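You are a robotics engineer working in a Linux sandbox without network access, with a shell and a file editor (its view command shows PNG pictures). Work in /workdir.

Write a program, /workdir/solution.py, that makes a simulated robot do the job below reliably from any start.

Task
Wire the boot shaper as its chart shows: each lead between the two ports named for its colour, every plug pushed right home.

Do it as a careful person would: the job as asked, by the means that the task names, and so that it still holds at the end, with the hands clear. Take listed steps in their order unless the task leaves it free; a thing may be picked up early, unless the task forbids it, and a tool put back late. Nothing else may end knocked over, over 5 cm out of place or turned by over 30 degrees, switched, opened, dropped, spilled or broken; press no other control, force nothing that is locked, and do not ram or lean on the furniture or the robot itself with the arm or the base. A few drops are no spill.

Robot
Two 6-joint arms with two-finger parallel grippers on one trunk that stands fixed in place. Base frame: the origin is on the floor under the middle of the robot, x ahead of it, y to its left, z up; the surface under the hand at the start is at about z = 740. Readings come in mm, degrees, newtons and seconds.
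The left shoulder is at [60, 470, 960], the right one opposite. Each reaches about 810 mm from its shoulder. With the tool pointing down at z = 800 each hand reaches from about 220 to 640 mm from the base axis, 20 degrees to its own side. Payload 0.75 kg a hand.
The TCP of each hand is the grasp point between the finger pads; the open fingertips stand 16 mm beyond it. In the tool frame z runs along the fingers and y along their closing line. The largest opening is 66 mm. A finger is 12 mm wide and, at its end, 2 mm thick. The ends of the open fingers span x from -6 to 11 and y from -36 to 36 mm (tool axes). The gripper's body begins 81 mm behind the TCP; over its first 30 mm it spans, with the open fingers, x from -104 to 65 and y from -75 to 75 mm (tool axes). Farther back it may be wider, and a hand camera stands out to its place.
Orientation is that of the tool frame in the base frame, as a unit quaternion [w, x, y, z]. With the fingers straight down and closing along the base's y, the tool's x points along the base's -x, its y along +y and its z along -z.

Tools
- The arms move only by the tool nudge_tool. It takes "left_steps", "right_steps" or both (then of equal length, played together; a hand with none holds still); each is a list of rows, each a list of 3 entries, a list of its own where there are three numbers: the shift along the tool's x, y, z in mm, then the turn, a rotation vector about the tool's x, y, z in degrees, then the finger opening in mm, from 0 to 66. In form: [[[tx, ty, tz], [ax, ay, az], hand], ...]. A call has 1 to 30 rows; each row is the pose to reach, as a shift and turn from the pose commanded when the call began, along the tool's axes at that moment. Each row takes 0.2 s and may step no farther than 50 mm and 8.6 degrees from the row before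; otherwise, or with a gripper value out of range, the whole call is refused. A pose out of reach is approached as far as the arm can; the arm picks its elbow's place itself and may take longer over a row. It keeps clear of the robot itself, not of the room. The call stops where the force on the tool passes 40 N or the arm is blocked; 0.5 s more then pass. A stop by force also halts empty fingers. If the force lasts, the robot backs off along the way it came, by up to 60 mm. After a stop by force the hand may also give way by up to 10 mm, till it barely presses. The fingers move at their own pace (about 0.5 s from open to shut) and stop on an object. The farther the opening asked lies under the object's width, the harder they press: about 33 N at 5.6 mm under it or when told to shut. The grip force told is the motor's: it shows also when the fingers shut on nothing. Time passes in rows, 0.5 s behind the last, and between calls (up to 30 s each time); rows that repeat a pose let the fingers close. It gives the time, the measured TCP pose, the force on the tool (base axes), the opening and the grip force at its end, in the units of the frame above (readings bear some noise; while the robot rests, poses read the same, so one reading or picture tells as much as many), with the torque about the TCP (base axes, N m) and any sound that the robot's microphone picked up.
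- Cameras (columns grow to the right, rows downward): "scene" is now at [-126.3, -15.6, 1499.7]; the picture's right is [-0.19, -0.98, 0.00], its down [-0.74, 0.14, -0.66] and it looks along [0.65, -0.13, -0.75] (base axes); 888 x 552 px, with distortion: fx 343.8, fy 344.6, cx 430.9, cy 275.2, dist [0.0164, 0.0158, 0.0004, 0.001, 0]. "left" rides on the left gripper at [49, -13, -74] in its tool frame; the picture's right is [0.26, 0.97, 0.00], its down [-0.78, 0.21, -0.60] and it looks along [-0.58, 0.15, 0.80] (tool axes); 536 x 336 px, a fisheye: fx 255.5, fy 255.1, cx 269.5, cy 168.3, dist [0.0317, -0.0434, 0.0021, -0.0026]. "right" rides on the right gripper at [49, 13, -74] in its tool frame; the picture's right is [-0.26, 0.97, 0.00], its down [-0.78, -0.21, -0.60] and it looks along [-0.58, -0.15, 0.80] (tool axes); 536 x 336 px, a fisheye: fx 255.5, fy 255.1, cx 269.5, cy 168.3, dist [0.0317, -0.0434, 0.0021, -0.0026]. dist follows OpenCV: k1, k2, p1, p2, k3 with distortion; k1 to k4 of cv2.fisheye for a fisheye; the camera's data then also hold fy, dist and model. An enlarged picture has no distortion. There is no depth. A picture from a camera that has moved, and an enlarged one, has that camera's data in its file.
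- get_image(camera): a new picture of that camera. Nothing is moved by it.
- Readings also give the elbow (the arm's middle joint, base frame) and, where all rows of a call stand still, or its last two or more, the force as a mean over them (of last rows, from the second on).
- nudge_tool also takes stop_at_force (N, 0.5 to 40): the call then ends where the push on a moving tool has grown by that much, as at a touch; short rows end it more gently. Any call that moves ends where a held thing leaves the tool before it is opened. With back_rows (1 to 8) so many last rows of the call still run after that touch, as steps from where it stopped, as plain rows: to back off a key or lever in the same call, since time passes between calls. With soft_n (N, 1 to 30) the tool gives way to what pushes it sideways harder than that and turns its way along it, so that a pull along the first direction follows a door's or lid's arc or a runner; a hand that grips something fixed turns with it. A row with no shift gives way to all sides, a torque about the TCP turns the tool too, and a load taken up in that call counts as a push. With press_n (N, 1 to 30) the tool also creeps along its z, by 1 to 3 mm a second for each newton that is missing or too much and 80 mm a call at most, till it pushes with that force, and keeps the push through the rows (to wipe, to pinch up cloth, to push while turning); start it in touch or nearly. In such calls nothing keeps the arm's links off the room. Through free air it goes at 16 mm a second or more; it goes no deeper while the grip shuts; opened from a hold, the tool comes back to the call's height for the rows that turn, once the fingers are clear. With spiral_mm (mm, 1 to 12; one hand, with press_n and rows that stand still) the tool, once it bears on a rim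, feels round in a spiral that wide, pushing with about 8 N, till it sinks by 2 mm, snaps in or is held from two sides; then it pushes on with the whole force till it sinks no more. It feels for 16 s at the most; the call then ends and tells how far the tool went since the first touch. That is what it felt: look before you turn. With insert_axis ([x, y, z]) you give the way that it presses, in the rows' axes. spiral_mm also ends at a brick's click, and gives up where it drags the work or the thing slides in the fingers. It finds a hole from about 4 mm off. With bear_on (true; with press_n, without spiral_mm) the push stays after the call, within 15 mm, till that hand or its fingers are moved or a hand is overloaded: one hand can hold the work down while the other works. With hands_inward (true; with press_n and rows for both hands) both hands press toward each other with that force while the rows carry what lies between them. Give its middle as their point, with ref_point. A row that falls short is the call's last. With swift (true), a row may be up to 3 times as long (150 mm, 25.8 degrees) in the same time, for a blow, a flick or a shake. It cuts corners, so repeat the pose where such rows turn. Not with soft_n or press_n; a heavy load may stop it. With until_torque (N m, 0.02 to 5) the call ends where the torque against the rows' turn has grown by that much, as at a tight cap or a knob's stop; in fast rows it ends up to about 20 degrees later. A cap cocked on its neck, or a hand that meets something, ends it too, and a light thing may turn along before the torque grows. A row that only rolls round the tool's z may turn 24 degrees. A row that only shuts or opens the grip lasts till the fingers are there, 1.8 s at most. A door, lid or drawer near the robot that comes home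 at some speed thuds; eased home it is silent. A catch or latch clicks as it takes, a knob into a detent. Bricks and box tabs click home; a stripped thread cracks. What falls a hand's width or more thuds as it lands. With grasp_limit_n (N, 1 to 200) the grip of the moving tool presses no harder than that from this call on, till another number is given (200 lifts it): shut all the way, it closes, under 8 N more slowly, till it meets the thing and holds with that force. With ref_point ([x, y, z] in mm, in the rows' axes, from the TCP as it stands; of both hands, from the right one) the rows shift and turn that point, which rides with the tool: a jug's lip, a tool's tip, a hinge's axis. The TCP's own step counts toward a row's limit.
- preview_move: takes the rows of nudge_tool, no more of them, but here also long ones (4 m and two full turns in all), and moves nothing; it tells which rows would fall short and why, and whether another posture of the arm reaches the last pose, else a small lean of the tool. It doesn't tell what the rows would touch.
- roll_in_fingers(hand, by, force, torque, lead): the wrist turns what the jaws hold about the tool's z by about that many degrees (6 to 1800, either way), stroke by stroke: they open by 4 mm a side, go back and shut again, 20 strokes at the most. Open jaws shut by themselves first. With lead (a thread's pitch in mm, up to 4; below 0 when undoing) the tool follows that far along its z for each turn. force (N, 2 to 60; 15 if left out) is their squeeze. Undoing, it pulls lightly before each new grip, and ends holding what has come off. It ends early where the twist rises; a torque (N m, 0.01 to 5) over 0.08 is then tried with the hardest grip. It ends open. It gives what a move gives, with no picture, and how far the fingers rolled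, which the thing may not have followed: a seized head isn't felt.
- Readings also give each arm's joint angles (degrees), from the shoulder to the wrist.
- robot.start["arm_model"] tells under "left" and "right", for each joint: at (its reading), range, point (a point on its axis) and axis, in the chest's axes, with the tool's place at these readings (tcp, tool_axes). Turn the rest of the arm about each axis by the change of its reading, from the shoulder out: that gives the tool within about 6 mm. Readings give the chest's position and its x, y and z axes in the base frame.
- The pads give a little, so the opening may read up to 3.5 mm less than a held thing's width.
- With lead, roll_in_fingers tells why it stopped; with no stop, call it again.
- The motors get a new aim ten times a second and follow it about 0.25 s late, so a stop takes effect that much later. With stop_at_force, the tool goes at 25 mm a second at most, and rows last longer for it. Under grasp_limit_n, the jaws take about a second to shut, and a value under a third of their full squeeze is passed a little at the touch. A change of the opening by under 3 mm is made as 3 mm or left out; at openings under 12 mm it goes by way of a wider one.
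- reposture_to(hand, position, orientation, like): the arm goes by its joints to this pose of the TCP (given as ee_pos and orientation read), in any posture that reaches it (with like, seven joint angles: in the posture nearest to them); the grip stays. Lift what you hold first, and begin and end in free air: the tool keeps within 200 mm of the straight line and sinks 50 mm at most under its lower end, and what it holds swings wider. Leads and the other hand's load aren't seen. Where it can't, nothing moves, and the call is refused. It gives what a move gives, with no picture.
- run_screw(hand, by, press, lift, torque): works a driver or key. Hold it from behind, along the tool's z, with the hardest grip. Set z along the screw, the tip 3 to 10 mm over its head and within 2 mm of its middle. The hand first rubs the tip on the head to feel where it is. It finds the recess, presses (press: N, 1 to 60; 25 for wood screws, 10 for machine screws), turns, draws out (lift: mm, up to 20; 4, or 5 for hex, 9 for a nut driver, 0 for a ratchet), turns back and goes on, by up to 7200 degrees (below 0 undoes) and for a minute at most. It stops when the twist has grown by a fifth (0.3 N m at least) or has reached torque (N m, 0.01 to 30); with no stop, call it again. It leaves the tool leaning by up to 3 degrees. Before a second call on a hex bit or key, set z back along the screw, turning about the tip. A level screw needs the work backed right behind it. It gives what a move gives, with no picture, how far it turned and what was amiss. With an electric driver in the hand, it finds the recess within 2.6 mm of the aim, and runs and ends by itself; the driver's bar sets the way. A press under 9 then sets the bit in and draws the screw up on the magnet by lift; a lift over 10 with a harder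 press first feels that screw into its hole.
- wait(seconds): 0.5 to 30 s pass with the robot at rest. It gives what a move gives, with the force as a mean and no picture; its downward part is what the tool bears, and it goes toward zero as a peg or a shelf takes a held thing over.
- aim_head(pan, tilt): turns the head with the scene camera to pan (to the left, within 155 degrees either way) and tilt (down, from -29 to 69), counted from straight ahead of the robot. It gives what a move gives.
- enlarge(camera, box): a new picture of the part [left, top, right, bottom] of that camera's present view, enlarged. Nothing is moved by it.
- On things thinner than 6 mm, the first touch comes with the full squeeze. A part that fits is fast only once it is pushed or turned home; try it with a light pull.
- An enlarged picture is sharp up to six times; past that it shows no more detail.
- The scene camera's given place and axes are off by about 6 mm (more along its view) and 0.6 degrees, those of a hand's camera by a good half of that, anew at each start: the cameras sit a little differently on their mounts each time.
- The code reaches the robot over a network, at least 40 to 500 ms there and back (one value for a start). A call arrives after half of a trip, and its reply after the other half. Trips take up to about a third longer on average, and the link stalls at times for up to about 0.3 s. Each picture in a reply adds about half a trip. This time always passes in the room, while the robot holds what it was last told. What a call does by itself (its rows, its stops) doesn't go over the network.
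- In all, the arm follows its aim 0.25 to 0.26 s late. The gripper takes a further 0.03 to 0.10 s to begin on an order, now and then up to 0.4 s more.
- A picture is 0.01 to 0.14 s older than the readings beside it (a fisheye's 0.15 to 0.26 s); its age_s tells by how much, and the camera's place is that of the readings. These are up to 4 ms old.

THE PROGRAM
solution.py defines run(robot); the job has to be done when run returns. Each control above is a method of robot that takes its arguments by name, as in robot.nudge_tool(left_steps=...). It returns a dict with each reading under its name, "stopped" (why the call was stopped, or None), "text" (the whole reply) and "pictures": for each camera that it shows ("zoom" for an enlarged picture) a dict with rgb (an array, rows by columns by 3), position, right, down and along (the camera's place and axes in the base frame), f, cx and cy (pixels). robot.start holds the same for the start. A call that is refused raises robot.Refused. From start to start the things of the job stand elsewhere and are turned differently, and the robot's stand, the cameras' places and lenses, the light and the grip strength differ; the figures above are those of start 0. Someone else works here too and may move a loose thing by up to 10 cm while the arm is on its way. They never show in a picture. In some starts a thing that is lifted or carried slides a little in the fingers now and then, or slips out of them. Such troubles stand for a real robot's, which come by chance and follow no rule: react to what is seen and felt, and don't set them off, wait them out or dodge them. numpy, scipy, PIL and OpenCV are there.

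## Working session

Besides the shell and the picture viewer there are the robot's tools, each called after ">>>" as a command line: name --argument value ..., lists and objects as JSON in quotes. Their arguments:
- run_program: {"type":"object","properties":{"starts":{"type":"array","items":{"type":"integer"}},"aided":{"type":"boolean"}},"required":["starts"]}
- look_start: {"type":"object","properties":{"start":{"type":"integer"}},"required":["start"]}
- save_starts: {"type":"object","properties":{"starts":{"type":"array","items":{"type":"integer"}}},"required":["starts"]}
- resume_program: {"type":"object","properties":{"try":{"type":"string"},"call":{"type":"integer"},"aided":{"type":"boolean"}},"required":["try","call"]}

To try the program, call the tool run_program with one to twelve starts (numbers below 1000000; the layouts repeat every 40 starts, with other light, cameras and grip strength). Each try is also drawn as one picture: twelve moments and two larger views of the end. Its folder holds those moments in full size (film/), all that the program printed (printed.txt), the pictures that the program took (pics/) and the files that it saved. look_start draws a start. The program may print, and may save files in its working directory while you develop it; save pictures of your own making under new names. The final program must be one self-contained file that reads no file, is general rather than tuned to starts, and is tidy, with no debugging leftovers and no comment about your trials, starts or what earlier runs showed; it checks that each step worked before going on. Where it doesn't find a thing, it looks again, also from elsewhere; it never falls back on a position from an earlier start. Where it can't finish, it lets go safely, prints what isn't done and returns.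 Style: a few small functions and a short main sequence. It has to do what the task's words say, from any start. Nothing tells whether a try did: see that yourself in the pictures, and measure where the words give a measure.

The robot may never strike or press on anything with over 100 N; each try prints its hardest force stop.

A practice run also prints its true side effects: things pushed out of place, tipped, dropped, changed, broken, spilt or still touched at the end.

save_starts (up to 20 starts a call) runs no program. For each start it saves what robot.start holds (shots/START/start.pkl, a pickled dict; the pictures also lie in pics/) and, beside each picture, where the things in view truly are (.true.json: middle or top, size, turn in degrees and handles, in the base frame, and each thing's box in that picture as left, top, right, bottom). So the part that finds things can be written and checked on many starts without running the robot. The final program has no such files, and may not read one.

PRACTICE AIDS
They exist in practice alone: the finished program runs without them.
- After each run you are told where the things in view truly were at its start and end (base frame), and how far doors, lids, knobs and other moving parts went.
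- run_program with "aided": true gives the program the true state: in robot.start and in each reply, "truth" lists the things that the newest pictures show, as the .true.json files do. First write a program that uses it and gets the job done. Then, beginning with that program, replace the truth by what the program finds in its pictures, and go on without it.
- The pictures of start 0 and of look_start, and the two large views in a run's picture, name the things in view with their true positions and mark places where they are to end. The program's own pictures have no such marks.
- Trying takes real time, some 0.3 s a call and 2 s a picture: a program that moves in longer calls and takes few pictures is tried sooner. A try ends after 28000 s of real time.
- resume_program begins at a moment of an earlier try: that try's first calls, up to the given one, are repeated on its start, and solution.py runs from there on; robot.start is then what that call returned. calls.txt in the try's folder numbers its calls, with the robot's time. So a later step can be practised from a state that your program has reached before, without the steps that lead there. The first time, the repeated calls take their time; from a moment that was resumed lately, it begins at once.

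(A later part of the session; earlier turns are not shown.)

```bash
cd /workdir && cat src/10* src/20* src/30*
```

```text
"""Wires the boot shaper: five leads, ten plugs, each pushed home in the port that the chart names.

Lengths are in mm. The rig's frame has its origin on the bench under the controller's START port.
A plug's frame has its origin in the middle of its body, x along the pin and z out of its upper face.
"""
from collections import namedtuple
from functools import cache, cached_property
from itertools import pairwise, product

import cv2
import numpy as np
from scipy import ndimage
from scipy.spatial.transform import Rotation

BENCH = 740.0
DECK = 43.0
UP = np.array([0.0, 0.0, 1.0])
HANDS = ("left", "right")

PORTS = {"LEFT FORM HEAT": (-3, 293), "LEFT FORM PROBE": (-3, 237), "HEAT L": (0, 113), "PROBE L": (0, 56.5),
         "START": (0, 0), "PROBE R": (0, -56.5), "HEAT R": (0, -113), "RIGHT FORM PROBE": (-3, -237),
         "RIGHT FORM HEAT": (-3, -293), "START SWITCH OUT": (-190, 0)}
CHART = {"red": ("LEFT FORM HEAT", "HEAT L"), "blue": ("RIGHT FORM HEAT", "HEAT R"),
         "yellow": ("RIGHT FORM PROBE", "PROBE R"), "green": ("LEFT FORM PROBE", "PROBE L"),
         "black": ("START SWITCH OUT", "START")}
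WIDTH = {"red": 15.0, "blue": 15.0, "green": 12.0, "yellow": 12.0, "black": 12.0}
PIN = {"red": 30.0, "blue": 30.0, "green": 14.0, "yellow": 14.0, "black": 14.0}
HALF_BODY = 14.0
DISC_RADIUS = 12.5

# The rig's solid parts as (x from, x to, y from, y to, height): controller, its display, the chart, the switch and
# its button; then on either side a form's base, its boot, the end of the bench where other things are kept, and
# the tabs by which the boxes are screwed down.
SOLIDS = [(-37, 85, -145, 145, 41), (60, 90, -145, 145, 90), (165, 300, -215, 215, 330), (-280, -169, -30, 30, 41),
          (-266, -224, -21, 21, 68)]
SOLIDS += [(x0, x1, *sorted((side * y0, side * y1)), top) for side in (-1, 1)
           for x0, x1, y0, y1, top in ((-41, 149, 204, 325, 41), (62, 155, 205, 420, 245), (-400, 300, 540, 900, 130),
                                       (10, 37, 145, 172, 6), (42, 67, 186, 355, 6), (-243, -218, 30, 54, 6))]
BUTTON = (-245, 0, 62)
PLATFORM_EDGE, PLATFORM_TOP = 190.0, 845.0


# ---------------------------------------------------------------- geometry

def unit(v):
    return np.asarray(v, float) / np.linalg.norm(v)


def turn(vector):
    """Rotation matrix of a rotation vector in degrees."""
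    return Rotation.from_rotvec(np.asarray(vector, float), degrees=True).as_matrix()


def turn_vector(R):
    return Rotation.from_matrix(R).as_rotvec(degrees=True)


def angle(a, b):
    return np.degrees(np.arccos(np.clip(unit(a) @ unit(b), -1, 1)))


def heading(degrees):
    return np.array([np.cos(np.radians(degrees)), np.sin(np.radians(degrees)), 0.0])


def axes(x, z):
    """The frame with this x axis whose z axis comes nearest to z."""
    x = unit(x)
    y = unit(np.cross(z, x))
    return np.column_stack([x, y, np.cross(x, y)])


class Pose:
    def __init__(self, p=(0, 0, 0), R=np.eye(3)):
        self.p, self.R = np.array(p, float), np.array(R, float)

    def __call__(self, points):
        return self.p + np.asarray(points, float) @ self.R.T

    def __matmul__(self, other):
        return Pose(self(other.p), self.R @ other.R)

    @property
    def inv(self):
        return Pose(-self.p @ self.R, self.R.T)

    def shifted(self, by):
        return Pose(self.p + by, self.R)


def level(pose):
    """The pose of a plug laid flat."""
    return Pose(pose.p, axes(pose.R[:, 0] * [1, 1, 0], UP))


def clearance(points, boxes):
    """How far each point stays outside all boxes, which are given as pairs of corners."""
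    points = np.asarray(points)[..., None, :]
    return np.maximum(boxes[:, 0] - points, points - boxes[:, 1]).max(-1).min(-1)


# ---------------------------------------------------------------- pictures and outline fitting

class View:
    """A picture with its camera."""

    def __init__(self, picture, shift=0.0):
        u, _, v = np.linalg.svd(np.column_stack([picture["right"], picture["down"], picture["along"]]))
        self.pose = Pose(picture["position"], u @ v).shifted(shift)
        self.rgb = np.asarray(picture["rgb"], np.float32)
        self.f = np.array([picture["f"], picture.get("fy", picture["f"])])
        self.centre = np.array([picture["cx"], picture["cy"]])
        self.dist = np.asarray(picture.get("dist", np.zeros(5)), float)
        self.fisheye = picture.get("model") == "fisheye"

    def project(self, points):
        c = self.pose.inv(points)
        k = self.dist
        if self.fisheye:
            r = np.hypot(c[..., 0], c[..., 1]) + 1e-9
            a = np.minimum(np.arctan2(r, c[..., 2]), 1.5)
            xy = c[..., :2] * (a * np.polyval(np.r_[k[3::-1], 1], a * a) / r)[..., None]
        else:
            xy = c[..., :2] / np.maximum(c[..., 2:], 1e-3)
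            x, y = xy[..., 0], xy[..., 1]
            r2 = x * x + y * y
            tangential = np.stack([2 * k[2] * x * y + k[3] * (r2 + 2 * x * x), k[2] * (r2 + 2 * y * y) + 2 * k[3] * x * y], -1)
            xy = xy * np.polyval([k[4], k[1], k[0], 1], r2)[..., None] + tangential
        return xy * self.f + self.centre

    def shows(self, uv, margin=1):
        size = np.array(self.rgb.shape[1::-1])
        return np.all((uv >= margin) & (uv <= size - 1 - margin), -1)

    def sample(self, uv):
        uv = np.clip(uv, -10, 5000).astype(np.float32)
        return cv2.remap(self.rgb, uv[..., 0], uv[..., 1], cv2.INTER_CUBIC, borderMode=cv2.BORDER_REPLICATE).clip(0, 255)


def tint(rgb, colour):
    """How much of this colour the pixels have, in grey levels."""
    r, g, b = np.moveaxis(rgb, -1, 0)
    return {"red": r - np.maximum(g, b) - np.maximum(g - b, 0), "green": g - np.maximum(r, b),
            "blue": b - np.maximum(r, g), "yellow": np.minimum(r, g) - b, "black": -(r + g + b) / 3}[colour]


def lathe(*profile):
    a = np.linspace(0, 2 * np.pi, 32, endpoint=False)
    return np.array([(x, r * np.cos(t), r * np.sin(t)) for x, r in profile for t in a])


def plug_shape(colour):
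    """Convex parts of a plug, each with the colour that tells it from its ground (None for metal)."""
    corner, half, tip = 2.5, WIDTH[colour] / 2, HALF_BODY + PIN[colour]
    ball = np.array([unit(v) for v in product((0, 0.3, 0.6, 1), repeat=3) if max(v) == 1]) * corner
    body = np.vstack([(ball + np.array([HALF_BODY, half, half]) - corner) * s for s in product((-1, 1), repeat=3)])
    radius, blunt = (3.15, 1.7) if PIN[colour] > 20 else (1.7, 0.7)
    return [(body, colour), (lathe((HALF_BODY, radius), (tip - 2, radius), (tip, blunt)), None),
            (lathe((-HALF_BODY, 4.0), (-HALF_BODY - 10, 2.6)), "black")]


def finger_shape(gap, length=30.0):
    """The last stretch of both fingers in the tool's frame."""
    wedge = [(3.2 + s * (5.1 + flare * d), gap / 2 + y + swell * d, 16 - d) for s in (-1, 1) for d in (0, length)
             for y, flare, swell in ((0.0, 0.31, 0.07), (3.3, 0.18, 0.5))]
    return [(np.array(wedge) * [1, s, 1], "black") for s in (-1, 1)]


DISC = [(lathe((0, DISC_RADIUS), (0, DISC_RADIUS))[:32] @ turn([0, 90, 0]).T, "black")]


def hull(view, points):
    uv = view.project(points).astype(np.float32)
    order = cv2.convexHull(uv, clockwise=False, returnPoints=False).ravel()
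    return order, uv[order]


def outline(view, shape, pose, hiding=()):
    """Points on the shape's visible outline (shape's frame), their normals in the picture and their parts."""
    hulls = [hull(view, pose(part)) for part, _ in shape]
    covers = [uv for _, uv in hulls] + [hull(view, part)[1] for part in hiding]
    rows = []
    for k, (order, uv) in enumerate(hulls):
        corners = shape[k][0][np.r_[order, order[0]]]
        sides = np.roll(uv, -1, 0) - uv
        length = np.linalg.norm(sides, axis=1) + 1e-9
        ends = np.r_[0, np.cumsum(length)]
        for s in np.linspace(0, ends[-1], 110, endpoint=False):
            i = np.searchsorted(ends, s, side="right") - 1
            t = (s - ends[i]) / length[i]
            at = uv[i] + t * sides[i]
            if all(cv2.pointPolygonTest(c, (float(at[0]), float(at[1])), True) < -1.5 for j, c in enumerate(covers) if j != k):
                rows.append(np.r_[corners[i] + t * (corners[i + 1] - corners[i]), sides[i, ::-1] * [1, -1] / length[i], k])
    rows = np.array(rows).reshape(-1, 6)
    rows = rows[view.shows(view.project(pose(rows[:, :3])), 3)]
    return rows[:, :3], rows[:, 3:5], rows[:, 5].astype(int)


def edge_profiles(view, uv, normals, colours, offsets):
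    """Edge strength, 0 to 1, along each normal."""
    along = normals[:, ::-1] * [1, -1]
    line = uv[:, None] + offsets[:, None] * normals[:, None]
    rgb = sum(view.sample(line + s * along[:, None]) for s in (-1.5, 0, 1.5)) / 3
    level = ndimage.gaussian_filter1d(rgb.max(2), 4, axis=1) + 25
    slope = np.zeros(line.shape[:2])
    for colour in set(colours):
        rows = np.array([c == colour for c in colours])
        fall = -ndimage.gaussian_filter1d(tint(rgb[rows], colour or "black"), 1.6, axis=1, order=1)
        slope[rows] = np.maximum(fall, 0) if colour else np.abs(fall)
    slope /= level
    return slope / (ndimage.maximum_filter1d(slope, 9, axis=1) + 0.008)


def moved(pose, step):
    return pose @ Pose(step[:3], turn(step[3:]))


def fit(view, shape, guess, spread, hiding=(), keep=None):
    """Moves the shape, within about spread (shifts and turns in its frame), onto the picture's edges.

    Returns its pose and, for each part, the share of its outline that lies on an edge.
    """
    spread = np.asarray(spread, float)
    state, shares = np.zeros(6), np.zeros(len(shape))
    random = np.random.default_rng(0)
    for starts, reach, blurs in ((150, 70, (8, 5, 3, 2, 1.2)), (20, 16, (3, 2, 1.2)), (1, 8, (1.2, 0.8))):
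        pose = moved(guess, state * spread)
        points, normals, parts = outline(view, shape, pose, hiding)
        if keep is not None:
            kept = keep(points)
            points, normals, parts = points[kept], normals[kept], parts[kept]
        if len(points) < 12:
            return guess, np.zeros(len(shape))
        uv = view.project(pose(points))
        J = np.column_stack([((view.project(moved(guess, (state + 0.01 * e) * spread)(points)) - uv) * normals).sum(1) * 100
                             for e in np.eye(6)])
        offsets = np.arange(-reach, reach + 0.1, 0.5)
        strength = edge_profiles(view, uv, normals, [shape[k][1] for k in parts], offsets)
        index = np.arange(len(points))
        steps = random.normal(size=(starts, 6)) * random.random((starts, 1)) * (1.3 if reach > 20 else 0.2)
        steps[0] = 0

        def cell(steps):
            return np.clip(np.round((steps @ J.T + reach) * 2).astype(int), 0, len(offsets) - 1)

        for blur in blurs:
            mass = ndimage.gaussian_filter1d(strength ** 3, 2 * blur, axis=1, mode="constant") + 1e-6
            aim = ndimage.gaussian_filter1d(strength ** 3 * offsets, 2 * blur, axis=1, mode="constant") / mass
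            for _ in range(5):
                at = cell(steps)
                weight = mass[index, at] / blur
                normal = np.einsum("sk,ki,kj->sij", weight, J, J, optimize=True) + np.eye(6)
                steps = np.linalg.solve(normal, ((weight * aim[index, at]) @ J - state)[..., None])[..., 0]
        found = ndimage.maximum_filter1d(strength, 3, axis=1)[index, cell(steps)]
        best = np.argmax((found ** 2).sum(1) - 1.5 * ((state + steps) ** 2).sum(1))
        state = state + steps[best]
        shares = np.array([(found[best][parts == k] > 0.5).sum() / max((parts == k).sum(), 1) for k in range(len(shape))])
    return moved(guess, state * spread), shares


# ---------------------------------------------------------------- finding the rig, the plugs and the cables

WEIGHTS = np.array([2, 1, 1])


def match_rig(view, guess, spread, ports, samples=20000):
    """Searches round guess for the rig's pose that lays these ports on dark discs.

    Returns the pose and each disc's contrast. The search turns the rig about the first port.
    """
    grey = np.log(ndimage.gaussian_filter(view.rgb.mean(2), 0.7) + 8)
    middles = np.array([(*PORTS[name], DECK) for name in ports])
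    rings = np.array([radius * heading(a) for radius in (8, 17) for a in range(0, 360, 60)])
    points = (middles[:, None] - middles[0] + rings).reshape(-1, 3)
    pivot, random = guess @ Pose(middles[0]), np.random.default_rng(0)
    states = random.normal(size=(samples, 6))
    for stir in (0.15, 0.08, 0.04, 0.02, 0.0):
        steps = states * spread
        uv = view.project(pivot(steps[:, None, :3] + points @ turn(steps[:, 3:]).transpose(0, 2, 1)))
        seen = ndimage.map_coordinates(grey, [uv[..., 1], uv[..., 0]], order=1, mode="nearest")
        inner, outer = np.moveaxis(np.sort(seen.reshape(len(states), -1, 2, 6)), 2, 0)
        contrast = (outer[..., 1:4].mean(-1) - inner[..., 3:].mean(-1)) * (outer[..., 1] > inner[..., 4])
        contrast *= view.shows(uv).reshape(len(states), -1, 12).all(-1)
        best = np.argsort(0.02 * (states ** 2).sum(1) - np.tanh(2 * contrast).sum(1))[:100]
        found = moved(pivot, steps[best[0]]) @ Pose(-middles[0]), contrast[best[0]]
        states = np.vstack([states[best], np.repeat(states[best], 30, 0) + stir * random.normal(size=(3000, 6))])
    return found


def strength(rgb, colour):
    """How plainly each pixel has this colour, whatever the light."""
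    top = rgb.max(-1) + 20
    return -0.6 * np.log(top) - np.ptp(rgb, axis=-1) / top if colour == "black" else tint(rgb, colour) / top


def plane(low, high, z):
    """A level grid of points, a millimetre apart, with x down its rows."""
    x, y = np.meshgrid(np.arange(low[0], high[0]), np.arange(low[1], high[1]), indexing="ij")
    return np.dstack([x, y, np.full(x.shape, z)])


def top_view(view, grid):
    return ndimage.gaussian_filter(view.sample(view.project(grid)), (1, 1, 0))


def spot_plugs(view, colour, grid):
    """Scores and poses of what looks like a plug of this colour lying in the grid's plane, the likeliest first."""
    rgb = top_view(view, grid)
    paint, dark = strength(rgb, colour), strength(rgb, "black")
    paint = np.maximum(paint - np.median(paint), 0)
    core = cv2.erode(paint, cv2.getStructuringElement(cv2.MORPH_ELLIPSE, (8, 8)))
    core = ndimage.gaussian_filter(core - ndimage.grey_opening(core, 27), 2.5)
    peaks = np.argwhere((core == ndimage.maximum_filter(core, 15)) & (core > 0.06))
    shifts = np.array(list(product(range(-6, 7, 2), repeat=2)))
    turns = np.array([turn(UP * a)[:2, :2].T for a in range(0, 360, 6)])
    flank, spots = WIDTH[colour] / 2 + 7, []

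    def probe(image, xs, ys):
        at = (peak + shifts)[:, None, None] + np.array(list(product(xs, ys)), float) @ turns
        return ndimage.map_coordinates(image, np.moveaxis(at, -1, 0), order=1, mode="nearest")

    for peak in peaks:
        body = probe(paint, (-10, -4, 4, 10), (-3.5, 0, 3.5))
        sides = [np.median(probe(paint, (-12, 0, 12), (s * flank,)), -1) for s in (-1, 1)]
        ground = (sides[0] + sides[1] + probe(paint, (21,), (-5, 5)).mean(-1)) / 3
        relief = probe(dark, (-18, -21), (0,)).mean(-1) - probe(dark, (18, 21), (-2, 2)).mean(-1)
        cable = probe(paint, (-29,), (-4, -2, 0, 2, 4)).max(-1) - probe(paint, (31,), (-4, -2, 0, 2, 4)).max(-1)
        score = ((body.mean(-1) + body.min(-1)) / 2 - ground) * (1 + np.clip(relief, -0.3, 0.3) + cable)
        i, j = np.unravel_index(score.argmax(), score.shape)
        spots.append((score[i, j], Pose(grid[0, 0] + (*(peak + shifts[i]), 0), turn(UP * 6 * j))))
    spots.sort(key=lambda spot: -spot[0])
    return [(score, pose) for k, (score, pose) in enumerate(spots)
            if score > 0.15 and all(np.linalg.norm(pose.p - other.p) > (30 if score < 0.6 * better else 16) for better, other in spots[:k])]


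def seek(view, shape, guesses, hiding, radius):
    """Slides the shape's outline at each guess over the picture; returns the poses that match, the best first."""
    rgb = cv2.pyrDown(view.rgb)
    clear = np.ones(rgb.shape[:2], np.float32)
    for part in hiding:
        cv2.fillConvexPoly(clear, (hull(view, part)[1] / 2).astype(np.int32), 0)
    fields = []
    for _, colour in shape:
        paint = strength(rgb, colour or "black")
        fall = -ndimage.gaussian_filter(paint, 1, (0, 1)) - 1j * ndimage.gaussian_filter(paint, 1, (1, 0))
        fall *= cv2.erode(clear, np.ones((5, 5))) / (np.abs(fall) + 0.02)
        fields.append(np.pad(fall if colour else fall ** 2, radius))
    found = []
    for guess in guesses:
        points, normals, parts = outline(view, shape, guess)
        score = np.zeros((2 * radius + 1, 2 * radius + 1))
        for (u, v), normal, k in zip((view.project(guess(points)) / 2).astype(int), normals @ (1, -1j), parts):
            window = fields[k][v:v + 2 * radius + 1, u:u + 2 * radius + 1]
            score += (window * normal).real if shape[k][1] else 0.7 * (window * normal ** 2).real
        shift = 2 * (np.array(np.unravel_index(score.argmax(), score.shape))[::-1] - radius)
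        depth = view.pose.inv(guess.p)[2]
        found.append((score.max(), guess.shifted(view.pose.R[:, :2] @ (shift * depth / view.f))))
    return [pose for _, pose in sorted(found, key=lambda match: -match[0])]


def likeness(view, colour, pose, hiding=()):
    """How well the body and the strain relief stand out from their ground, and how plainly the cable leaves at the back."""
    points, normals, parts = outline(view, plug_shape(colour), pose, hiding)
    step = 1.2 * view.f[0] / np.linalg.norm(pose.p - view.pose.p)
    if (parts == 0).sum() < 20:
        return np.zeros(3)
    rgb = view.sample(view.project(pose(points))[:, None] + step * np.array([[-1], [1]]) * normals[:, None])
    body, relief = (np.tanh(np.maximum(-np.diff(strength(rgb, name))[parts == k], 0) / 0.12).sum() / max((parts == k).sum(), 1)
                    for k, name in ((0, colour), (2, "black")))
    probes = np.array([(19, 0, 1), (21, 0, 1), (23, 0, 1), *((32, y, 0) for y in range(-4, 5, 2))])
    ends = view.sample(view.project(pose([probes * (-1, 1, 1), probes])))
    back, front = strength(ends[:, :3], "black").mean(1) + strength(ends[:, 3:], colour).max(1)
    return np.array([body, relief, np.tanh((back - front) / 0.5)])


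def sight(view, colour, guesses, hiding=(), spread=None):
    """The pose and likeness of the plug that the picture shows round about one of the guesses.

    With a spread it is looked for farther afield, and its pose is fitted.
    """
    shape = plug_shape(colour)
    starts = seek(view, shape, guesses, hiding, 45 if spread else 14)
    fits = [fit(view, shape, start, spread, hiding) for start in starts[:4]] if spread else [(start, 0) for start in starts]
    rated = [(pose, likeness(view, colour, pose, hiding), shares) for pose, shares in fits]
    return max(rated, key=lambda found: (found[1] + found[2]) @ WEIGHTS)[:2]


def swung(pose):
    """The pose of a plug on the bench, turned a little either way."""
    return [Pose(pose.p, about(2, yaw) @ pose.R) for yaw in range(-18, 19, 6)]


def cable_maps(rgb, bare):
    """For each colour, a top view in which the stretches of its cable are numbered. Black counts on the bare bench only."""
    paints = np.array([strength(rgb, colour) for colour in CHART])
    paints = np.maximum(paints - np.median(paints, (1, 2), keepdims=True), 0)
    maps = {}
    for colour, paint in zip(CHART, paints):
        ridge = paint - ndimage.grey_opening(paint, 11)
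        cable = (ridge > 0.11) & (paint == paints.max(0)) & (paint > 0.55 * ndimage.maximum_filter(paints.max(0), 7))
        stretches = ndimage.label(cable & bare if colour == "black" else cable, np.ones((3, 3)))[0]
        maps[colour] = np.where(np.bincount(stretches.ravel())[stretches] > (350 if colour == "black" else 60), stretches, 0)
    return maps


def lies_over(upper, lower):
    """Whether one cable runs through a break in the other."""
    broken = ndimage.maximum_filter(lower, 19) > ndimage.minimum_filter(np.where(lower, lower, lower.max()), 19)
    return (broken & (upper > 0)).sum() > 25


def cable_poses(points):
    """Poses along the fairly straight parts of a cable, which is given as points."""
    poses = []
    for point in points[::7]:
        near = points[np.linalg.norm(points - point, axis=1) < 12]
        if len(near) > 40 and all(np.linalg.norm(point - pose.p) > 10 for pose in poses):
            variances, ways = np.linalg.eigh(np.cov(near.T))
            if variances[2] > 9 * variances[1]:
                poses.append(Pose(near.mean(0), axes(ways[:, 2], UP)))
    return poses
```

```bash
cd /workdir && cat src/40* src/50*
```

```text
# ---------------------------------------------------------------- the arms

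SHOULDERS = {"left": np.array([60.0, 470.0, 960.0]), "right": np.array([60.0, -470.0, 960.0])}
UPPER_ARM, FOREARM, HAND_LENGTH = np.array([59.55, 0.0, 300.0]), 300.0, 199.8
JOINT_RANGES = np.array([(-170, 170), (-95, 66), (25, 160), (-168, 168), (14, 118), (-168, 168)])
JOINT_PLAY = np.array([0.14, 1.1, 0.35, 0.12, 0.2, 0.12])
JOINT_STIFFNESS = np.array([3.0, 3.3, 6.5, 1.3, 2.2, 1.0])  # N m to a degree


def about(axis, degrees):
    c, s, R = np.cos(np.radians(degrees)), np.sin(np.radians(degrees)), np.eye(3)
    i, j = (axis + 1) % 3, (axis + 2) % 3
    R[i, i], R[i, j], R[j, i], R[j, j] = c, -s, s, c
    return R


def forward(hand, q):
    upper = about(2, q[0]) @ about(1, q[1])
    fore = upper @ about(1, q[2] - 90)
    R = fore @ about(0, q[3]) @ about(1, q[4]) @ about(0, q[5]) @ about(1, 90)
    return Pose(SHOULDERS[hand] + upper @ UPPER_ARM + FOREARM * fore[:, 0] + HAND_LENGTH * R[:, 2], R)


def inverse(hand, pose):
    """Joint angles for a tool pose, elbow up and wrist bent one way; None out of reach."""
    x, y, z = pose.p - HAND_LENGTH * pose.R[:, 2] - SHOULDERS[hand]
    out, upper = np.hypot(x, y), np.linalg.norm(UPPER_ARM)
    span = np.hypot(out, z)
    cosine = (upper ** 2 + span ** 2 - FOREARM ** 2) / (2 * upper * span)
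    if abs(cosine) > 1:
        return None
    lean = np.arctan2(out, z) - np.arccos(cosine)
    waist, shoulder, fore = np.degrees([np.arctan2(y, x), lean - np.arctan2(UPPER_ARM[0], UPPER_ARM[2]),
                                        np.arctan2(out - upper * np.sin(lean), z - upper * np.cos(lean))])
    M = (about(2, waist) @ about(1, fore - 90)).T @ pose.R @ about(1, -90)
    wrist = np.degrees([np.arctan2(M[1, 0], -M[2, 0]), np.arccos(np.clip(M[0, 0], -1, 1)), np.arctan2(M[0, 1], M[0, 2])])
    return np.r_[waist, shoulder, fore - shoulder, wrist]


def between(a, b, t):
    return Pose(a.p + t * (b.p - a.p), a.R @ turn(t * turn_vector(a.R.T @ b.R)))


def rows_between(hand, a, b, step):
    """Joint angles from a to b, so close that the tool goes at most step mm and 8 degrees each time."""
    for count in range(1, 400):
        rows = np.linspace(a, b, count + 1)
        poses = (forward(hand, q) for q in rows)
        if all(np.linalg.norm(n.p - m.p) < step and np.trace(m.R.T @ n.R) > 2.981 for m, n in pairwise(poses)):
            break
    return list(rows[1:])


def levers(hand, q):
    """How far the TCP goes for a degree of each joint."""
    return np.array([forward(hand, q + 0.01 * e).p - forward(hand, q).p for e in np.eye(6)]) * 100


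def reach(hand, q, point):
    """These joint angles with the wrist's kept and the others changed to bring the TCP to the point."""
    for _ in range(4):
        J = levers(hand, q)[:3]
        q = q + np.r_[np.linalg.solve(J @ J.T + 0.3 * np.eye(3), J @ (point - forward(hand, q).p)), 0, 0, 0]
        q = np.clip(q, *JOINT_RANGES.T)
    return q


def route_over(hand, a, b, height):
    """Joint angles that lift the TCP to this height, take it straight across as the wrist turns, and lower it."""
    start, end = forward(hand, a).p, forward(hand, b).p
    knots = np.array([(*start, 0), (*start[:2], max(start[2], height), 0), (*end[:2], max(end[2], height), 1), (*end, 1)])
    scale = np.r_[np.full(3, 1 / 25), np.abs(b - a).max() / 6]
    rows = [row for m, n in pairwise(knots) for row in np.linspace(m, n, int(np.linalg.norm((n - m) * scale) + 1.99))[1:]]
    return [reach(hand, a + row[3] * (b - a), row[:3]) for row in rows[:-1]] + [b]


class Trouble(Exception):
    """A step did not work."""


class Arm:
    """One arm. Its joints sag and trail their commands, so each move leads them by what was last seen of that."""

    def __init__(self, robot, hand):
        self.robot, self.hand, self.snapped = robot, hand, False
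        self.read(robot.start)
        self.aim, self.opening = self.joints, 66.0
        self.sag, self.camera_error = np.zeros(6), np.zeros(3)

    def read(self, reply):
        w, x, y, z = reply[self.hand + "_orientation"]
        self.pose = Pose(reply[self.hand + "_ee_pos"], Rotation.from_quat([x, y, z, w]).as_matrix())
        self.joints = inverse(self.hand, self.pose)
        self.gap = reply[self.hand + "_finger_gap"]
        self.snapped |= "snap" in reply["text"]
        self.reply = reply

    def solve(self, pose):
        joints = inverse(self.hand, pose)
        if joints is None:
            raise Trouble(f"out of the {self.hand} arm's reach")
        return joints

    def command(self, aims, step=40.0, **options):
        """Plays joint commands in rows of at most step mm. False if a call was stopped."""
        rows = [row for a, b in zip([self.aim, *aims], aims) for row in rows_between(self.hand, a, b, step)]
        rows += rows[-1:] * 2
        for first in range(0, len(rows), 30):
            origin = forward(self.hand, self.aim).inv
            poses = [origin @ forward(self.hand, q) for q in rows[first:first + 30]]
            steps = [[pose.p.tolist(), turn_vector(pose.R).tolist(), float(self.opening)] for pose in poses]
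            self.read(self.robot.nudge_tool(**{self.hand + "_steps": steps}, **options))
            if self.reply["stopped"]:
                self.aim = self.joints
                return False
            self.aim = rows[first:first + 30][-1]
        return True

    def follow(self, route, step=40.0, free=True):
        """Moves through these joint angles. In free air it must get there; otherwise it may end at a touch."""
        aims, play = [], np.clip(self.aim - self.joints - self.sag, -1.5 * JOINT_PLAY - 0.1, 1.5 * JOINT_PLAY + 0.1)
        for last, q in pairwise([self.joints, *route]):
            moving = np.abs(q - last) > 0.06
            play = np.where(moving, np.sign(q - last) * JOINT_PLAY, play)
            aims.append(q + self.sag + play)
        through = self.command(aims, step)
        if free:
            if not through or np.linalg.norm(self.pose.p - forward(self.hand, route[-1]).p) > 35:
                raise Trouble(f"the {self.hand} arm was held up: {self.reply['stopped']}")
            self.sag = np.clip(self.sag + 0.7 * moving * (route[-1] - self.joints), -2.5, 2.5)

    def glide(self, goal, step=20.0, free=True):
        """Moves the tool straight to goal."""
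        count = int(max(np.linalg.norm(goal.p - self.pose.p) / step, np.linalg.norm(turn_vector(self.pose.R.T @ goal.R)) / 5)) + 1
        self.follow([self.solve(between(self.pose, goal, t)) for t in np.linspace(0, 1, count + 1)[1:]], free=free)

    def touch_down(self, pose, rise=UP):
        """Lowers the tool along this line to the pose and on, step by step, until the bench holds it up; then eases off."""
        self.glide(pose.shifted(rise), step=5, free=False)
        for _ in range(7):
            last, aim = self.pose, self.aim
            if not self.command([aim + self.solve(last.shifted(-5 * rise)) - self.joints]):
                break
            if last.p[2] - self.pose.p[2] < 2.3 or self.reply[self.hand + "_contact_force"][2] > 20:
                self.command([aim])
                break

    def relax(self):
        """Stops bearing on what the tool touches."""
        self.command([self.joints + self.sag])

    def push(self, pose, force):
        """Bears for a second on what is at this pose, leading each joint by what it yields to its share of the force."""
        rest = self.solve(pose)
        torques = np.degrees(levers(self.hand, rest) @ force) / 1000
        lead = torques / JOINT_STIFFNESS + JOINT_PLAY * np.tanh(3 * torques)
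        self.command([rest + self.sag + lead] * 5 + [rest + self.sag], step=15.0)

    def settle(self, pose):
        """Commands the pose outright, which is close by, so that the command is known again."""
        like = self.reply[self.hand + "_joint angles"]
        orientation = np.roll(Rotation.from_matrix(pose.R).as_quat(), 1).tolist()
        self.read(self.robot.reposture_to(hand=self.hand, position=pose.p.tolist(), orientation=orientation, like=like))
        self.aim = self.solve(pose)

    def grip(self, opening, squeeze=200):
        self.opening = opening
        if not self.command([self.aim], grasp_limit_n=squeeze):
            self.command([self.aim])

    def look(self, box=(150, 0, 390, 260)):
        """This part of the hand camera's view, enlarged; without a box, all of it."""
        reply = self.robot.enlarge(camera=self.hand, box=list(box)) if box else self.robot.get_image(camera=self.hand)
        self.snapped |= "snap" in reply["text"]
        return View(reply["pictures"]["zoom" if box else self.hand], -self.pose.R @ self.camera_error)

    def fingers(self):
        return [self.pose(part) for part, _ in finger_shape(self.gap, 50.0)]

    def calibrate(self):
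        """Finds how the camera sits, from where it shows the open fingertips."""
        view, shape = self.look((70, 0, 470, 250)), finger_shape(self.gap)
        tries = [fit(view, shape, self.pose @ Pose(shift), (3, 3, 3, 0.3, 0.3, 0.3), keep=lambda points: points[:, 2] > -12)
                 for shift in (np.zeros(3), *4 * np.eye(3), *-4 * np.eye(3))]
        self.camera_error = self.pose.inv(max(tries, key=lambda found: found[1].sum())[0].p)


# ---------------------------------------------------------------- what is known of the bench

AHEAD = Pose((540, 50, BENCH))


def hand_points(opening):
    """Points all over the hand, in the tool's frame, and the extra room that each should have."""
    fingers = [(3 + sx * (5 + 0.35 * d), sy * (opening / 2 + y), 16 - d) for d in (0, 10, 22, 36, 50, 70)
               for y in (0, 3 + min(0.45 * d, 20)) for sx in (-1, 1) for sy in (-1, 1)]
    rail, mount = ((-24, 24), (-76, 76), (-100, -74)), ((-112, -20), (-23, 23), (-135, -92))
    camera, wrist = ((42, 66), (-26, 26), (-96, -70)), ((-32, 32), (-32, 32), (-210, -100))
    body = [point for block in (rail, mount, camera, wrist)
            for point in product(*(np.linspace(a, b, (b - a) // 33 + 2) for a, b in block))]
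    return np.array(fingers + body), np.r_[np.zeros(len(fingers)), np.full(len(body), 5.0)]


def parking(hand):
    return Pose((300, np.sign(SHOULDERS[hand][1]) * 440, 1040), axes((-1, 0, 0), -UP))


def ray_gap(view, a, b):
    """How far point b lies from the line of sight to point a."""
    return np.linalg.norm(np.cross(unit(a - view.pose.p), b - view.pose.p))


def at_height(view, points, z):
    """Where the lines of sight to these points have this height."""
    return points + (view.pose.p - points) * (z - points[..., 2:]) / (view.pose.p[2] - points[..., 2:])


class Cell:
    """The arms, the rig, the ports whose plugs are home, and the plugs and cables last seen lying about."""

    def __init__(self, robot):
        self.robot = robot
        self.arms = {hand: Arm(robot, hand) for hand in HANDS}
        self.rig, self.wide, self.view = AHEAD, None, None
        self.shift, self.shifts = np.zeros(3), []
        self.home, self.loose, self.cables = set(), {}, {}
        self.tries, self.misses, self.taken = dict.fromkeys(CHART, 0), [], []

    def port(self, name):
        return self.rig @ Pose((*PORTS[name], DECK))

    def open_ports(self, colour):
        return [name for name in CHART[colour] if name not in self.home]

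    def anchor(self, colour):
        """Where the lead is already fast, or None."""
        return next((self.port(name).p for name in CHART[colour] if name in self.home), None)

    def room(self, points):
        """How far each point stays off the rig, the plugs in it and the robot's platform."""
        posts = [(x - 8, x + 8, y - 8, y + 8, DECK + 55) for name, (x, y) in PORTS.items() if name in self.home]
        boxes = np.array([((x0, y0, -99), (x1, y1, top)) for x0, x1, y0, y1, top in SOLIDS + posts])
        platform = np.maximum(points[..., 0] - PLATFORM_EDGE, points[..., 2] - PLATFORM_TOP)
        return np.minimum(clearance(self.rig.inv(points), boxes), platform)

    def bench(self, z):
        """A grid over the part of the bench where the leads can be."""
        x, y = self.rig.p[:2].round()
        return plane((max(PLATFORM_EDGE - 30, x - 330), y - 540), (x + 110, y + 540), z)

    def travel(self, arm, goal, load=None):
        """Takes the tool to goal over the obstacles; with a load, whose far end is this point, as low as it can."""
        points = np.vstack([hand_points(arm.opening)[0], np.zeros(3) if load is None else load])

        def cost(height):
            rooms = np.array([self.room(forward(arm.hand, q)(points)).min() for q in routes[height]])
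            return 3 * (np.maximum(25 - rooms, 0) ** 2).sum() + height

        heights = range(920 if load is None else 840, 1030, 25)
        routes = {height: route_over(arm.hand, arm.joints, arm.solve(goal), height) for height in heights}
        arm.follow(routes[min(routes, key=cost)], step=45.0)

    def park(self, arm):
        pose = parking(arm.hand)
        if np.linalg.norm(arm.pose.p - pose.p) > 30:
            sag = arm.sag
            self.travel(arm, pose)
            arm.settle(pose)
            arm.sag = sag

    def clear(self):
        for arm in self.arms.values():
            self.park(arm)

    def prepare(self):
        self.clear()
        for arm in self.arms.values():
            arm.calibrate()
        self.find_rig()

    def enlarge(self, low, high):
        """The head camera's view between these corners."""
        box = np.r_[np.maximum(low, 0), np.minimum(high, self.wide.rgb.shape[1::-1])].astype(int).tolist()
        return View(self.robot.enlarge(camera="scene", box=box)["pictures"]["zoom"], self.shift)

    def find_rig(self):
        for pan, tilt in ((0, 55), (-12, 48), (12, 48)):
            self.robot.aim_head(pan=pan, tilt=tilt)
            self.wide = View(self.robot.get_image(camera="scene")["pictures"]["scene"])
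            names = sorted(PORTS, key=lambda name: name != "START")
            self.rig, contrasts = match_rig(self.wide, AHEAD, (60, 100, 0, 0, 0, 3), names)
            if (contrasts > 0.2).sum() >= 7:
                return
        raise Trouble("the boot shaper was not found")

    def survey(self):
        """Looks over the bench from the head, whose view is shifted to agree with what the hands have seen so far."""
        self.clear()
        if self.shifts:
            change = np.median(self.shifts, 0) * (1, 1, 0) - self.shift
            self.shift, self.rig, self.wide.pose = self.shift + change, self.rig.shifted(change), self.wide.pose.shifted(change)
        corners = self.wide.project([(x, self.rig.p[1] + y, BENCH) for x in (PLATFORM_EDGE, self.rig.p[0] + 110) for y in (-560, 560)])
        first, self.view = self.view is None, self.enlarge(corners.min(0), corners.max(0))
        if first:
            self.rig = match_rig(self.view, self.rig, (4, 4, 0, 0, 0, 1), list(PORTS))[0]
        self.loose = {colour: self.candidates(self.view, colour)[:len(self.open_ports(colour))] for colour in CHART}
        self.cables = self.trace(self.view, self.bench(BENCH + 2))

    def trace(self, view, grid, hiding=()):
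        """The maps of the cables over this grid."""
        coarse = grid[::4, ::4]
        bare = np.minimum(self.room(coarse), self.room(at_height(view, coarse, BENCH + 35))) > 10
        for part in hiding:
            corners = hull(view, part)[1]
            bare &= [[cv2.pointPolygonTest(corners, uv, True) < -20 for uv in row] for row in view.project(coarse).tolist()]
        return cable_maps(top_view(view, grid), bare.repeat(4, 0).repeat(4, 1)[:grid.shape[0], :grid.shape[1]])

    def missed(self, colour, pose, within):
        """How often a hand has failed to see a plug here that points this way, give or take so many degrees."""
        return sum(name == colour and np.linalg.norm(pose.p - other.p) < 15 and angle(pose.R[:, 0], other.R[:, 0]) <= within
                   for name, other in self.misses)

    def candidates(self, view, colour):
        """What looks like a loose plug of this colour in a picture of the bench, the likeliest first."""
        if not self.open_ports(colour):
            return []
        fixed = [(self.port(name)((0, 0, z)), 18) for name in self.home for z in (5, 20, 35)]
        fixed += [(self.port(name).p, 16) for name in PORTS if colour == "black"] + [(self.rig(BUTTON), 26)]
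        found = []
        for score, pose in spot_plugs(view, colour, self.bench(BENCH + WIDTH[colour] / 2)):
            on_deck = Pose(at_height(view, pose.p, pose.p[2] + DECK), pose.R)
            if self.room(on_deck.p - 12 * UP) < -2 and on_deck.p[0] > PLATFORM_EDGE:
                pose = on_deck
            if self.room(pose.p) > -4 and all(ray_gap(view, pose.p, point) > radius for point, radius in fixed):
                found.append((score * 0.7 ** self.missed(colour, pose, 180), pose))
        return [pose for score, pose in sorted(found, key=lambda spot: -spot[0]) if score > 0.25]

    def examine(self, view, colour, guess):
        """The score and pose of a plug at guess. One whose mate is in a port may be standing on its pin's tip."""
        found = []
        for yaw, pitch in product((0, 180), (0,) if self.anchor(colour) is None else (0, 40)):
            z = guess.p[2] + pitch * (PIN[colour] + 10) / 72
            way = Pose(at_height(view, guess.p, z), guess.R @ about(2, yaw) @ about(1, pitch))
            pose, rating = sight(view, colour, swung(way))
            pose = Pose((*at_height(view, pose.p, z)[:2], guess.p[2]), level(pose).R)
            found.append((rating @ WEIGHTS * (rating[0] > 0.72) - 0.4 * self.missed(colour, pose, 45), pose))
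        return max(found, key=lambda sighting: sighting[0])

    def confirm(self, colour, view=None):
        """Keeps those candidates that prove to be plugs, in the given picture or else in close-ups from the head."""
        plugs = []
        for guess in self.candidates(view or self.view, colour)[:5]:
            middle = self.wide.project(guess.p)
            score, pose = self.examine(view or self.enlarge(middle - (74, 46), middle + (74, 46)), colour, guess)
            if score > 2.7 and all(np.linalg.norm(pose.p - plug.p) > 12 for plug in plugs):
                plugs.append(pose)
            if len(plugs) == len(self.open_ports(colour)):
                break
        self.loose[colour] = plugs

    def search(self, colour):
        """Looks with the hands' cameras where the platform and the switch hide the bench from the head."""
        side = np.sign(sum(PORTS[name][1] for name in CHART[colour]) or 1)
        for y in side * np.array([400, 200, -200, -400]):
            arm = self.arms["left" if y > 0 else "right"]
            self.travel(arm, Pose((300, y, 930), axes((0, np.sign(y), 0), -UP)))
            self.confirm(colour, arm.look((90, 0, 450, 230)))
            if abs(y) < 300:
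                self.park(arm)
            if self.loose[colour]:
                break
```

```bash
cd /workdir && cat src/60*
```

```text
# ---------------------------------------------------------------- planning

SPAN = 320.0  # a carried plug drags its mate along from this far
SLACK = 255.0  # how far from its port the other end of a lead can be carried
TETHER = 195.0  # and how near it is drawn when it is let go
BACK = 90.0
TILTS = (72, 55, 90)
BODY, NECK, CABLE, NOSE = 3, 23, 45, -24  # how far behind a plug's middle the fingers take it
PIVOT, LIMIT = 30.0, 700.0  # costs
PAD = np.array([3.0, 0.0, 9.5])


def cheapest(options):
    return min(options, key=lambda option: option[0], default=(np.inf, None))


class Grasp:
    """A way to take a lying plug: the angle from its pin to the fingers, the hand's yaw about it, its roll, and where."""

    def __init__(self, colour, tilt=55, yaw=0, roll=0, rear=BODY):
        self.colour, self.tilt, self.rear, self.turned = colour, tilt, rear, 180 * (abs(yaw) > 90)
        self.pivotable = rear == BODY and not self.turned
        self.insertable = self.pivotable and tilt == 55 and abs(roll) < 20
        self.kind = tilt, self.turned, self.pivotable, self.insertable
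        width, skew = {BODY: WIDTH[colour], NOSE: 4.0}.get(rear, 7.0), np.radians(abs(abs(yaw) - self.turned))
        self.opening = width / np.cos(skew) + 12 * np.tan(skew) + (11 if rear == NOSE else 14)
        R = about(2, yaw) @ about(0, roll) @ about(1, tilt - 90) @ about(0, 180)
        tips = np.array(list(product((-2, 8), (-width / 2 - 3, width / 2 + 3), (16,)))) @ R.T
        self.tool = Pose((*((-rear, 0, 0) - R @ PAD)[:2], 2.5 - WIDTH[colour] / 2 - tips[:, 2].min()), R)
        self.points, self.margins = hand_points(self.opening)
        self.cost = 50 * skew + 1.5 * abs(roll) + 1.5 * abs(rear - BODY)

    @cached_property
    def squared(self):
        """The grasp once the fingers have squared the plug."""
        return Grasp(self.colour, self.tilt, self.turned, 0, self.rear)


@cache
def all_grasps(colour):
    ways = product(TILTS, (0, -15, 15, -30, 30, 180, -165, 165, -150, 150), (0, -15, 15, -30, 30), (BODY, NECK, CABLE, NOSE))
    return sorted((Grasp(colour, *way) for way in ways), key=lambda grasp: grasp.cost)


def strain(hand, tool, back=BACK):
    """The cost of the postures at this tool pose and on the way in along the fingers; infinite out of range."""
    postures = [inverse(hand, tool @ Pose((0, 0, -d))) for d in (0, back)]
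    if any(q is None for q in postures) or np.abs(postures[0] - postures[1]).max() > 70:
        return np.inf
    spare = min(np.min([q - JOINT_RANGES[:, 0], JOINT_RANGES[:, 1] - q]) for q in postures)
    return np.inf if spare < 2 else 2 * max(14 - spare, 0)


def grasp_cost(cell, hand, target, grasp):
    """How awkward this grasp is on a plug, or a piece of cable, that lies so; infinite where it cannot be done."""
    tool = target @ grasp.tool
    cost = strain(hand, tool)
    if cost == np.inf:
        return cost
    points = tool(grasp.points)
    way = np.array([points, points - 40 * tool.R[:, 2]])
    rooms = cell.room(way) - grasp.margins
    if rooms.min() < -1 or (points[:, 2] - 2 * grasp.margins).min() < BENCH - 9:
        return np.inf
    others = [other((x, 0, 0)) for colour, plugs in cell.loose.items() for other in plugs for x in range(-20, 11 + int(PIN[colour]), 10)
              if np.linalg.norm(other.p - target.p) > 8]
    crowding = max(14 - np.linalg.norm(points[:, None] - others, axis=2).min(), 0) if others else 0
    repeats = sum(np.linalg.norm(tool.p - taken.p) < 15 and np.trace(tool.R.T @ taken.R) > 2.9 for taken in cell.taken)
    return cost + grasp.cost + 4 * max(12 - rooms.min(), 0) + 25 * max(2 - rooms.min(), 0) + 6 * crowding + 120 * repeats


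def adjusted(cell, hand, target, grasp, seen):
    """The best grasp of this kind, for which the hand need not turn much, on a target that proves to point as seen."""
    planned, target = target @ grasp.tool, Pose(target.p, seen.R)
    if angle(planned.R[:, 1], (target @ grasp.tool).R[:, 1]) < 6:
        return grasp
    cost, grasp = cheapest((grasp_cost(cell, hand, target, other) + np.linalg.norm(turn_vector(planned.R.T @ target.R @ other.tool.R)) / 2, other)
                           for other in all_grasps(grasp.colour) if other.kind == grasp.kind)
    if cost == np.inf:
        raise Trouble("there is no room for the hand")
    return grasp


def upright(disc, azimuth, gap=0.0):
    """A plug's pose over a port, its upper face toward a hand that points this way; at gap 0 it is home."""
    return Pose(disc((0, 0, HALF_BODY + gap)), axes(-disc.R[:, 2], -heading(azimuth)))


def stance(cell, hand, port, held):
    """The cost and azimuth of the best way for this hand to put a plug, held so, into the port."""
    (points, margins), best = hand_points(28.0), (np.inf, None)
    for azimuth in range(-130, 131, 5):
        tool = upright(cell.port(port), azimuth) @ held.inv
        cost = strain(hand, tool, 110.0)
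        if cost < np.inf:
            clear = (cell.room(tool(points)) - margins)[points[:, 2] < -10].min()
            cost += 3 * max(70 - inverse(hand, tool)[2], 0) + 3 * max(10 - clear, 0) + abs(azimuth) / 5
            best = cheapest([best, (cost if clear > -3 else np.inf, azimuth)])
    return best


def distance(a, b):
    """On the level."""
    return np.hypot(*(a - b)[:2])


def trailing(cell, plug, point, slack=SPAN):
    """Where a loose plug comes to lie when its mate is taken to the point, and the cost of that."""
    way = (plug.p - point) * (1, 1, 0)
    drag = np.linalg.norm(way) - slack
    if drag <= 0:
        return plug, 0.2 * max(-0.3 * slack - drag, 0)
    end = Pose(plug.p - drag * unit(way), axes(way, UP))
    return end, 0.15 * drag + 70 * (cell.room(np.linspace(plug.p, end.p, 8)[1:]).min() < 10)


Move = namedtuple("Move", "hand target grasp spot port by_cable", defaults=[False])


class Plan:
    """Weighs what to do next with a lead.

    In a move, a hand takes a plug or the cable and goes to a spot on the bench, to a port, or by the one to the other.
    """

    def __init__(self, cell, colour):
        self.cell, self.colour, self.ports, self.anchor = cell, colour, cell.open_ports(colour), cell.anchor(colour)
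        self.pressing, self.slanted, self.steep = (Grasp(colour, tilt) for tilt in (45, 55, 90))
        self.stances = {}
        for port in self.ports:
            costs = {hand: stance(cell, hand, port, self.slanted.tool.inv)[0] for hand in HANDS}
            self.stances |= {(hand, port): cost - min(costs.values()) for hand, cost in costs.items() if cost < np.inf}

    def takes(self, target):
        """The cost, hand and grasp of the cheapest workable grasp of each kind."""
        kinds = {}
        for grasp, hand in product(all_grasps(self.colour), HANDS):
            kind = hand, grasp.kind
            best = kinds.get(kind, (np.inf,))
            if grasp.cost < best[0]:
                kinds[kind] = cheapest([best, (grasp_cost(self.cell, hand, target, grasp), hand, grasp)])
        return [take for take in kinds.values() if take[0] < np.inf]

    def onward(self, hand, mate):
        """The cost and name of the best port for a plug in this hand, with what that does to the mate."""
        ways = []
        for port in self.ports:
            cost, point = self.stances.get((hand, port), np.inf), self.cell.port(port).p
            if mate and cost < np.inf:
                end, drag = trailing(self.cell, mate, point, TETHER)
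                cost += drag + 2.5 * max(55 - self.cell.room(end.p), 0) + 2 * max(170 - distance(mate.p, point), 0)
            ways.append((cost, port))
        return cheapest(ways)

    def within(self, point, length):
        return self.anchor is None or distance(point, self.anchor) < length

    def free_points(self, room):
        """Points of the bench that have this much room and that the lead can reach."""
        grid = self.cell.bench(BENCH + WIDTH[self.colour] / 2)[:-170:22, ::30].reshape(-1, 3)
        grid = grid[(self.cell.room(grid) > room) & (grid[:, 0] > max(PLATFORM_EDGE + 80, self.cell.rig.p[0] - 280))]
        return [point for point in grid if self.within(point, SLACK)]

    def places(self, plug, mate):
        """The cost of bringing the plug to each free point, its pose there in line with its cable, and the mate's."""
        others = [other.p for plugs in self.cell.loose.values() for other in plugs if other is not plug]
        cables = self.cell.bench(BENCH)[sum(self.cell.cables[colour] for colour in CHART if colour != self.colour) > 0][::10]
        for point in self.free_points(45):
            end, cost = trailing(self.cell, mate or plug @ Pose((-240, 0, 0)), point)
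            tail = end.p if self.anchor is None else self.anchor
            cost = cost if self.anchor is None else 0.3 * max(180 - distance(point, tail), 0)
            cost += 0.08 * distance(point, plug.p) + 0.5 * max(80 - self.cell.room(point), 0)
            cost += sum(1.5 * max(70 - distance(point, other), 0) for other in others)
            cost += 1.5 * (40 - np.linalg.norm(cables - point, axis=1).min(initial=40))
            yield cost, Pose(point, axes((point - tail) * (1, 1, 0), UP)), mate and end

    def pivot(self, hand, places):
        """The cost, spot and port of the best way for this hand to swivel its plug on the bench and go on to a port."""
        best = (LIMIT, None, None)
        for cost, place, mate in places:
            onward, port = self.onward(hand, mate) if cost < best[0] else (np.inf, None)
            for yaw in range(-105, 106, 15):
                taut = 0 if self.anchor is None else max(distance(place.p, self.anchor) + 0.6 * abs(yaw) - SLACK + 20, 0)
                total = PIVOT + cost + onward + 0.3 * abs(yaw) + taut
                if total < best[0]:
                    laid = place @ Pose(R=about(2, yaw))
                    best = cheapest([best, (total + grasp_cost(self.cell, hand, laid, self.pressing), laid @ self.pressing.tool, port)])
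        return best

    def prospect(self, plug, mate):
        """The cost of going on with a plug that is to lie so, which its cable may swing either way."""
        costs = np.full(3, 260 + 0.3 * min(abs(plug.p[1] - self.cell.port(port).p[1]) for port in self.ports))
        for hand in {hand for hand, _ in self.stances}:
            takes = [min(grasp_cost(self.cell, hand, plug @ Pose(R=about(2, yaw)), grasp) + extra
                         for grasp, extra in ((self.slanted, 0), (self.steep, PIVOT + 20))) for yaw in (-30, 0, 30)]
            costs = np.minimum(costs, self.onward(hand, mate)[0] + np.array(takes))
        return costs.mean()

    def insertion(self, plug, mate, takes, places):
        """The best move that ends with this plug in a port."""
        best = (LIMIT, None)
        for hand in {hand for hand, _ in self.stances}:
            onward, port = self.onward(hand, mate)
            for kind, (cost, spot, port) in (("insertable", (onward, None, port)), ("pivotable", self.pivot(hand, places))):
                best = cheapest([best] + [(cost + take, Move(hand, plug, grasp, spot, port))
                                          for take, by, grasp in takes if by == hand and getattr(grasp, kind)])
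        return best

    def relocation(self, plug, takes, places, limit):
        """The best move, under this cost, that lays the plug where the lead is easier to go on with."""
        best = (limit, None)
        for cost, place, mate in places:
            if cost + min(take[0] for take in takes) < best[0] and distance(place.p, plug.p) > 50 and self.within(place.p, TETHER + 10):
                cost += min(self.prospect(place, mate), self.prospect(mate, place) if mate else np.inf)
                for (take, hand, grasp), yaw in product(takes, (0, -25, 25, -50, 50)):
                    total, laid = cost + take + 0.5 * abs(yaw), place @ Pose(R=about(2, yaw))
                    if total < best[0]:
                        total += grasp_cost(self.cell, hand, laid, grasp.squared) - grasp.squared.cost
                        best = cheapest([best, (total, Move(hand, plug, grasp, laid @ grasp.squared.tool, None))])
        return best

    def plug_move(self):
        """The best move of one of the loose plugs, or None."""
        plugs, best, toll = self.cell.loose[self.colour], (LIMIT, None), 70 + 15 * self.cell.tries[self.colour]
        for plug in plugs:
            mate, takes = next((other for other in plugs if other is not plug), None), self.takes(plug)
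            if takes:
                places = sorted(self.places(plug, mate), key=lambda place: place[0])
                best = cheapest([best, self.insertion(plug, mate, takes, places)])
                cost, move = self.relocation(plug, takes, places, best[0] - toll if best[1] else LIMIT)
                best = (cost + toll, move) if move else best
        return best[1]

    def tug(self):
        """A move that takes the cable near an end that is hidden or hemmed in, and draws that end into the open; or None."""
        cell, plugs, best = self.cell, self.cell.loose[self.colour], (np.inf, None)
        points = cell.bench(BENCH + WIDTH[self.colour] / 2)[cell.cables[self.colour] > 0]
        if not len(points):
            return None
        if len(plugs) == len(self.ports):
            end = plugs[cell.tries[self.colour] % len(plugs)].p
        else:
            known = [plug.p for plug in plugs] + ([] if self.anchor is None else [self.anchor])
            end = points[(cell.room(points) - sum(np.linalg.norm(points - point, axis=1) for point in known)).argmin()]
        shifts = sorted((point - end for point in self.free_points(70) if distance(point, end) > 70), key=np.linalg.norm)[:12]
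        for piece in sorted(cable_poses(points), key=lambda piece: distance(piece.p, end)):
            far = (0.6 if self.anchor is None else 3) * abs(distance(piece.p, end) - 50)
            for (take, hand, grasp), shift in product(self.takes(piece) if far < best[0] else (), shifts):
                laid, cost = piece.shifted(shift * (1, 1, 0)), far + take + 0.3 * np.linalg.norm(shift) + (90 - grasp.tilt)
                if cost < best[0] and grasp.rear == BODY and (self.within(laid.p, 190) or not self.within(piece.p, distance(laid.p, self.anchor))):
                    best = cheapest([best, (cost + grasp_cost(cell, hand, laid, grasp), Move(hand, piece, grasp, laid @ grasp.tool, None, True))])
        return best[1]
```

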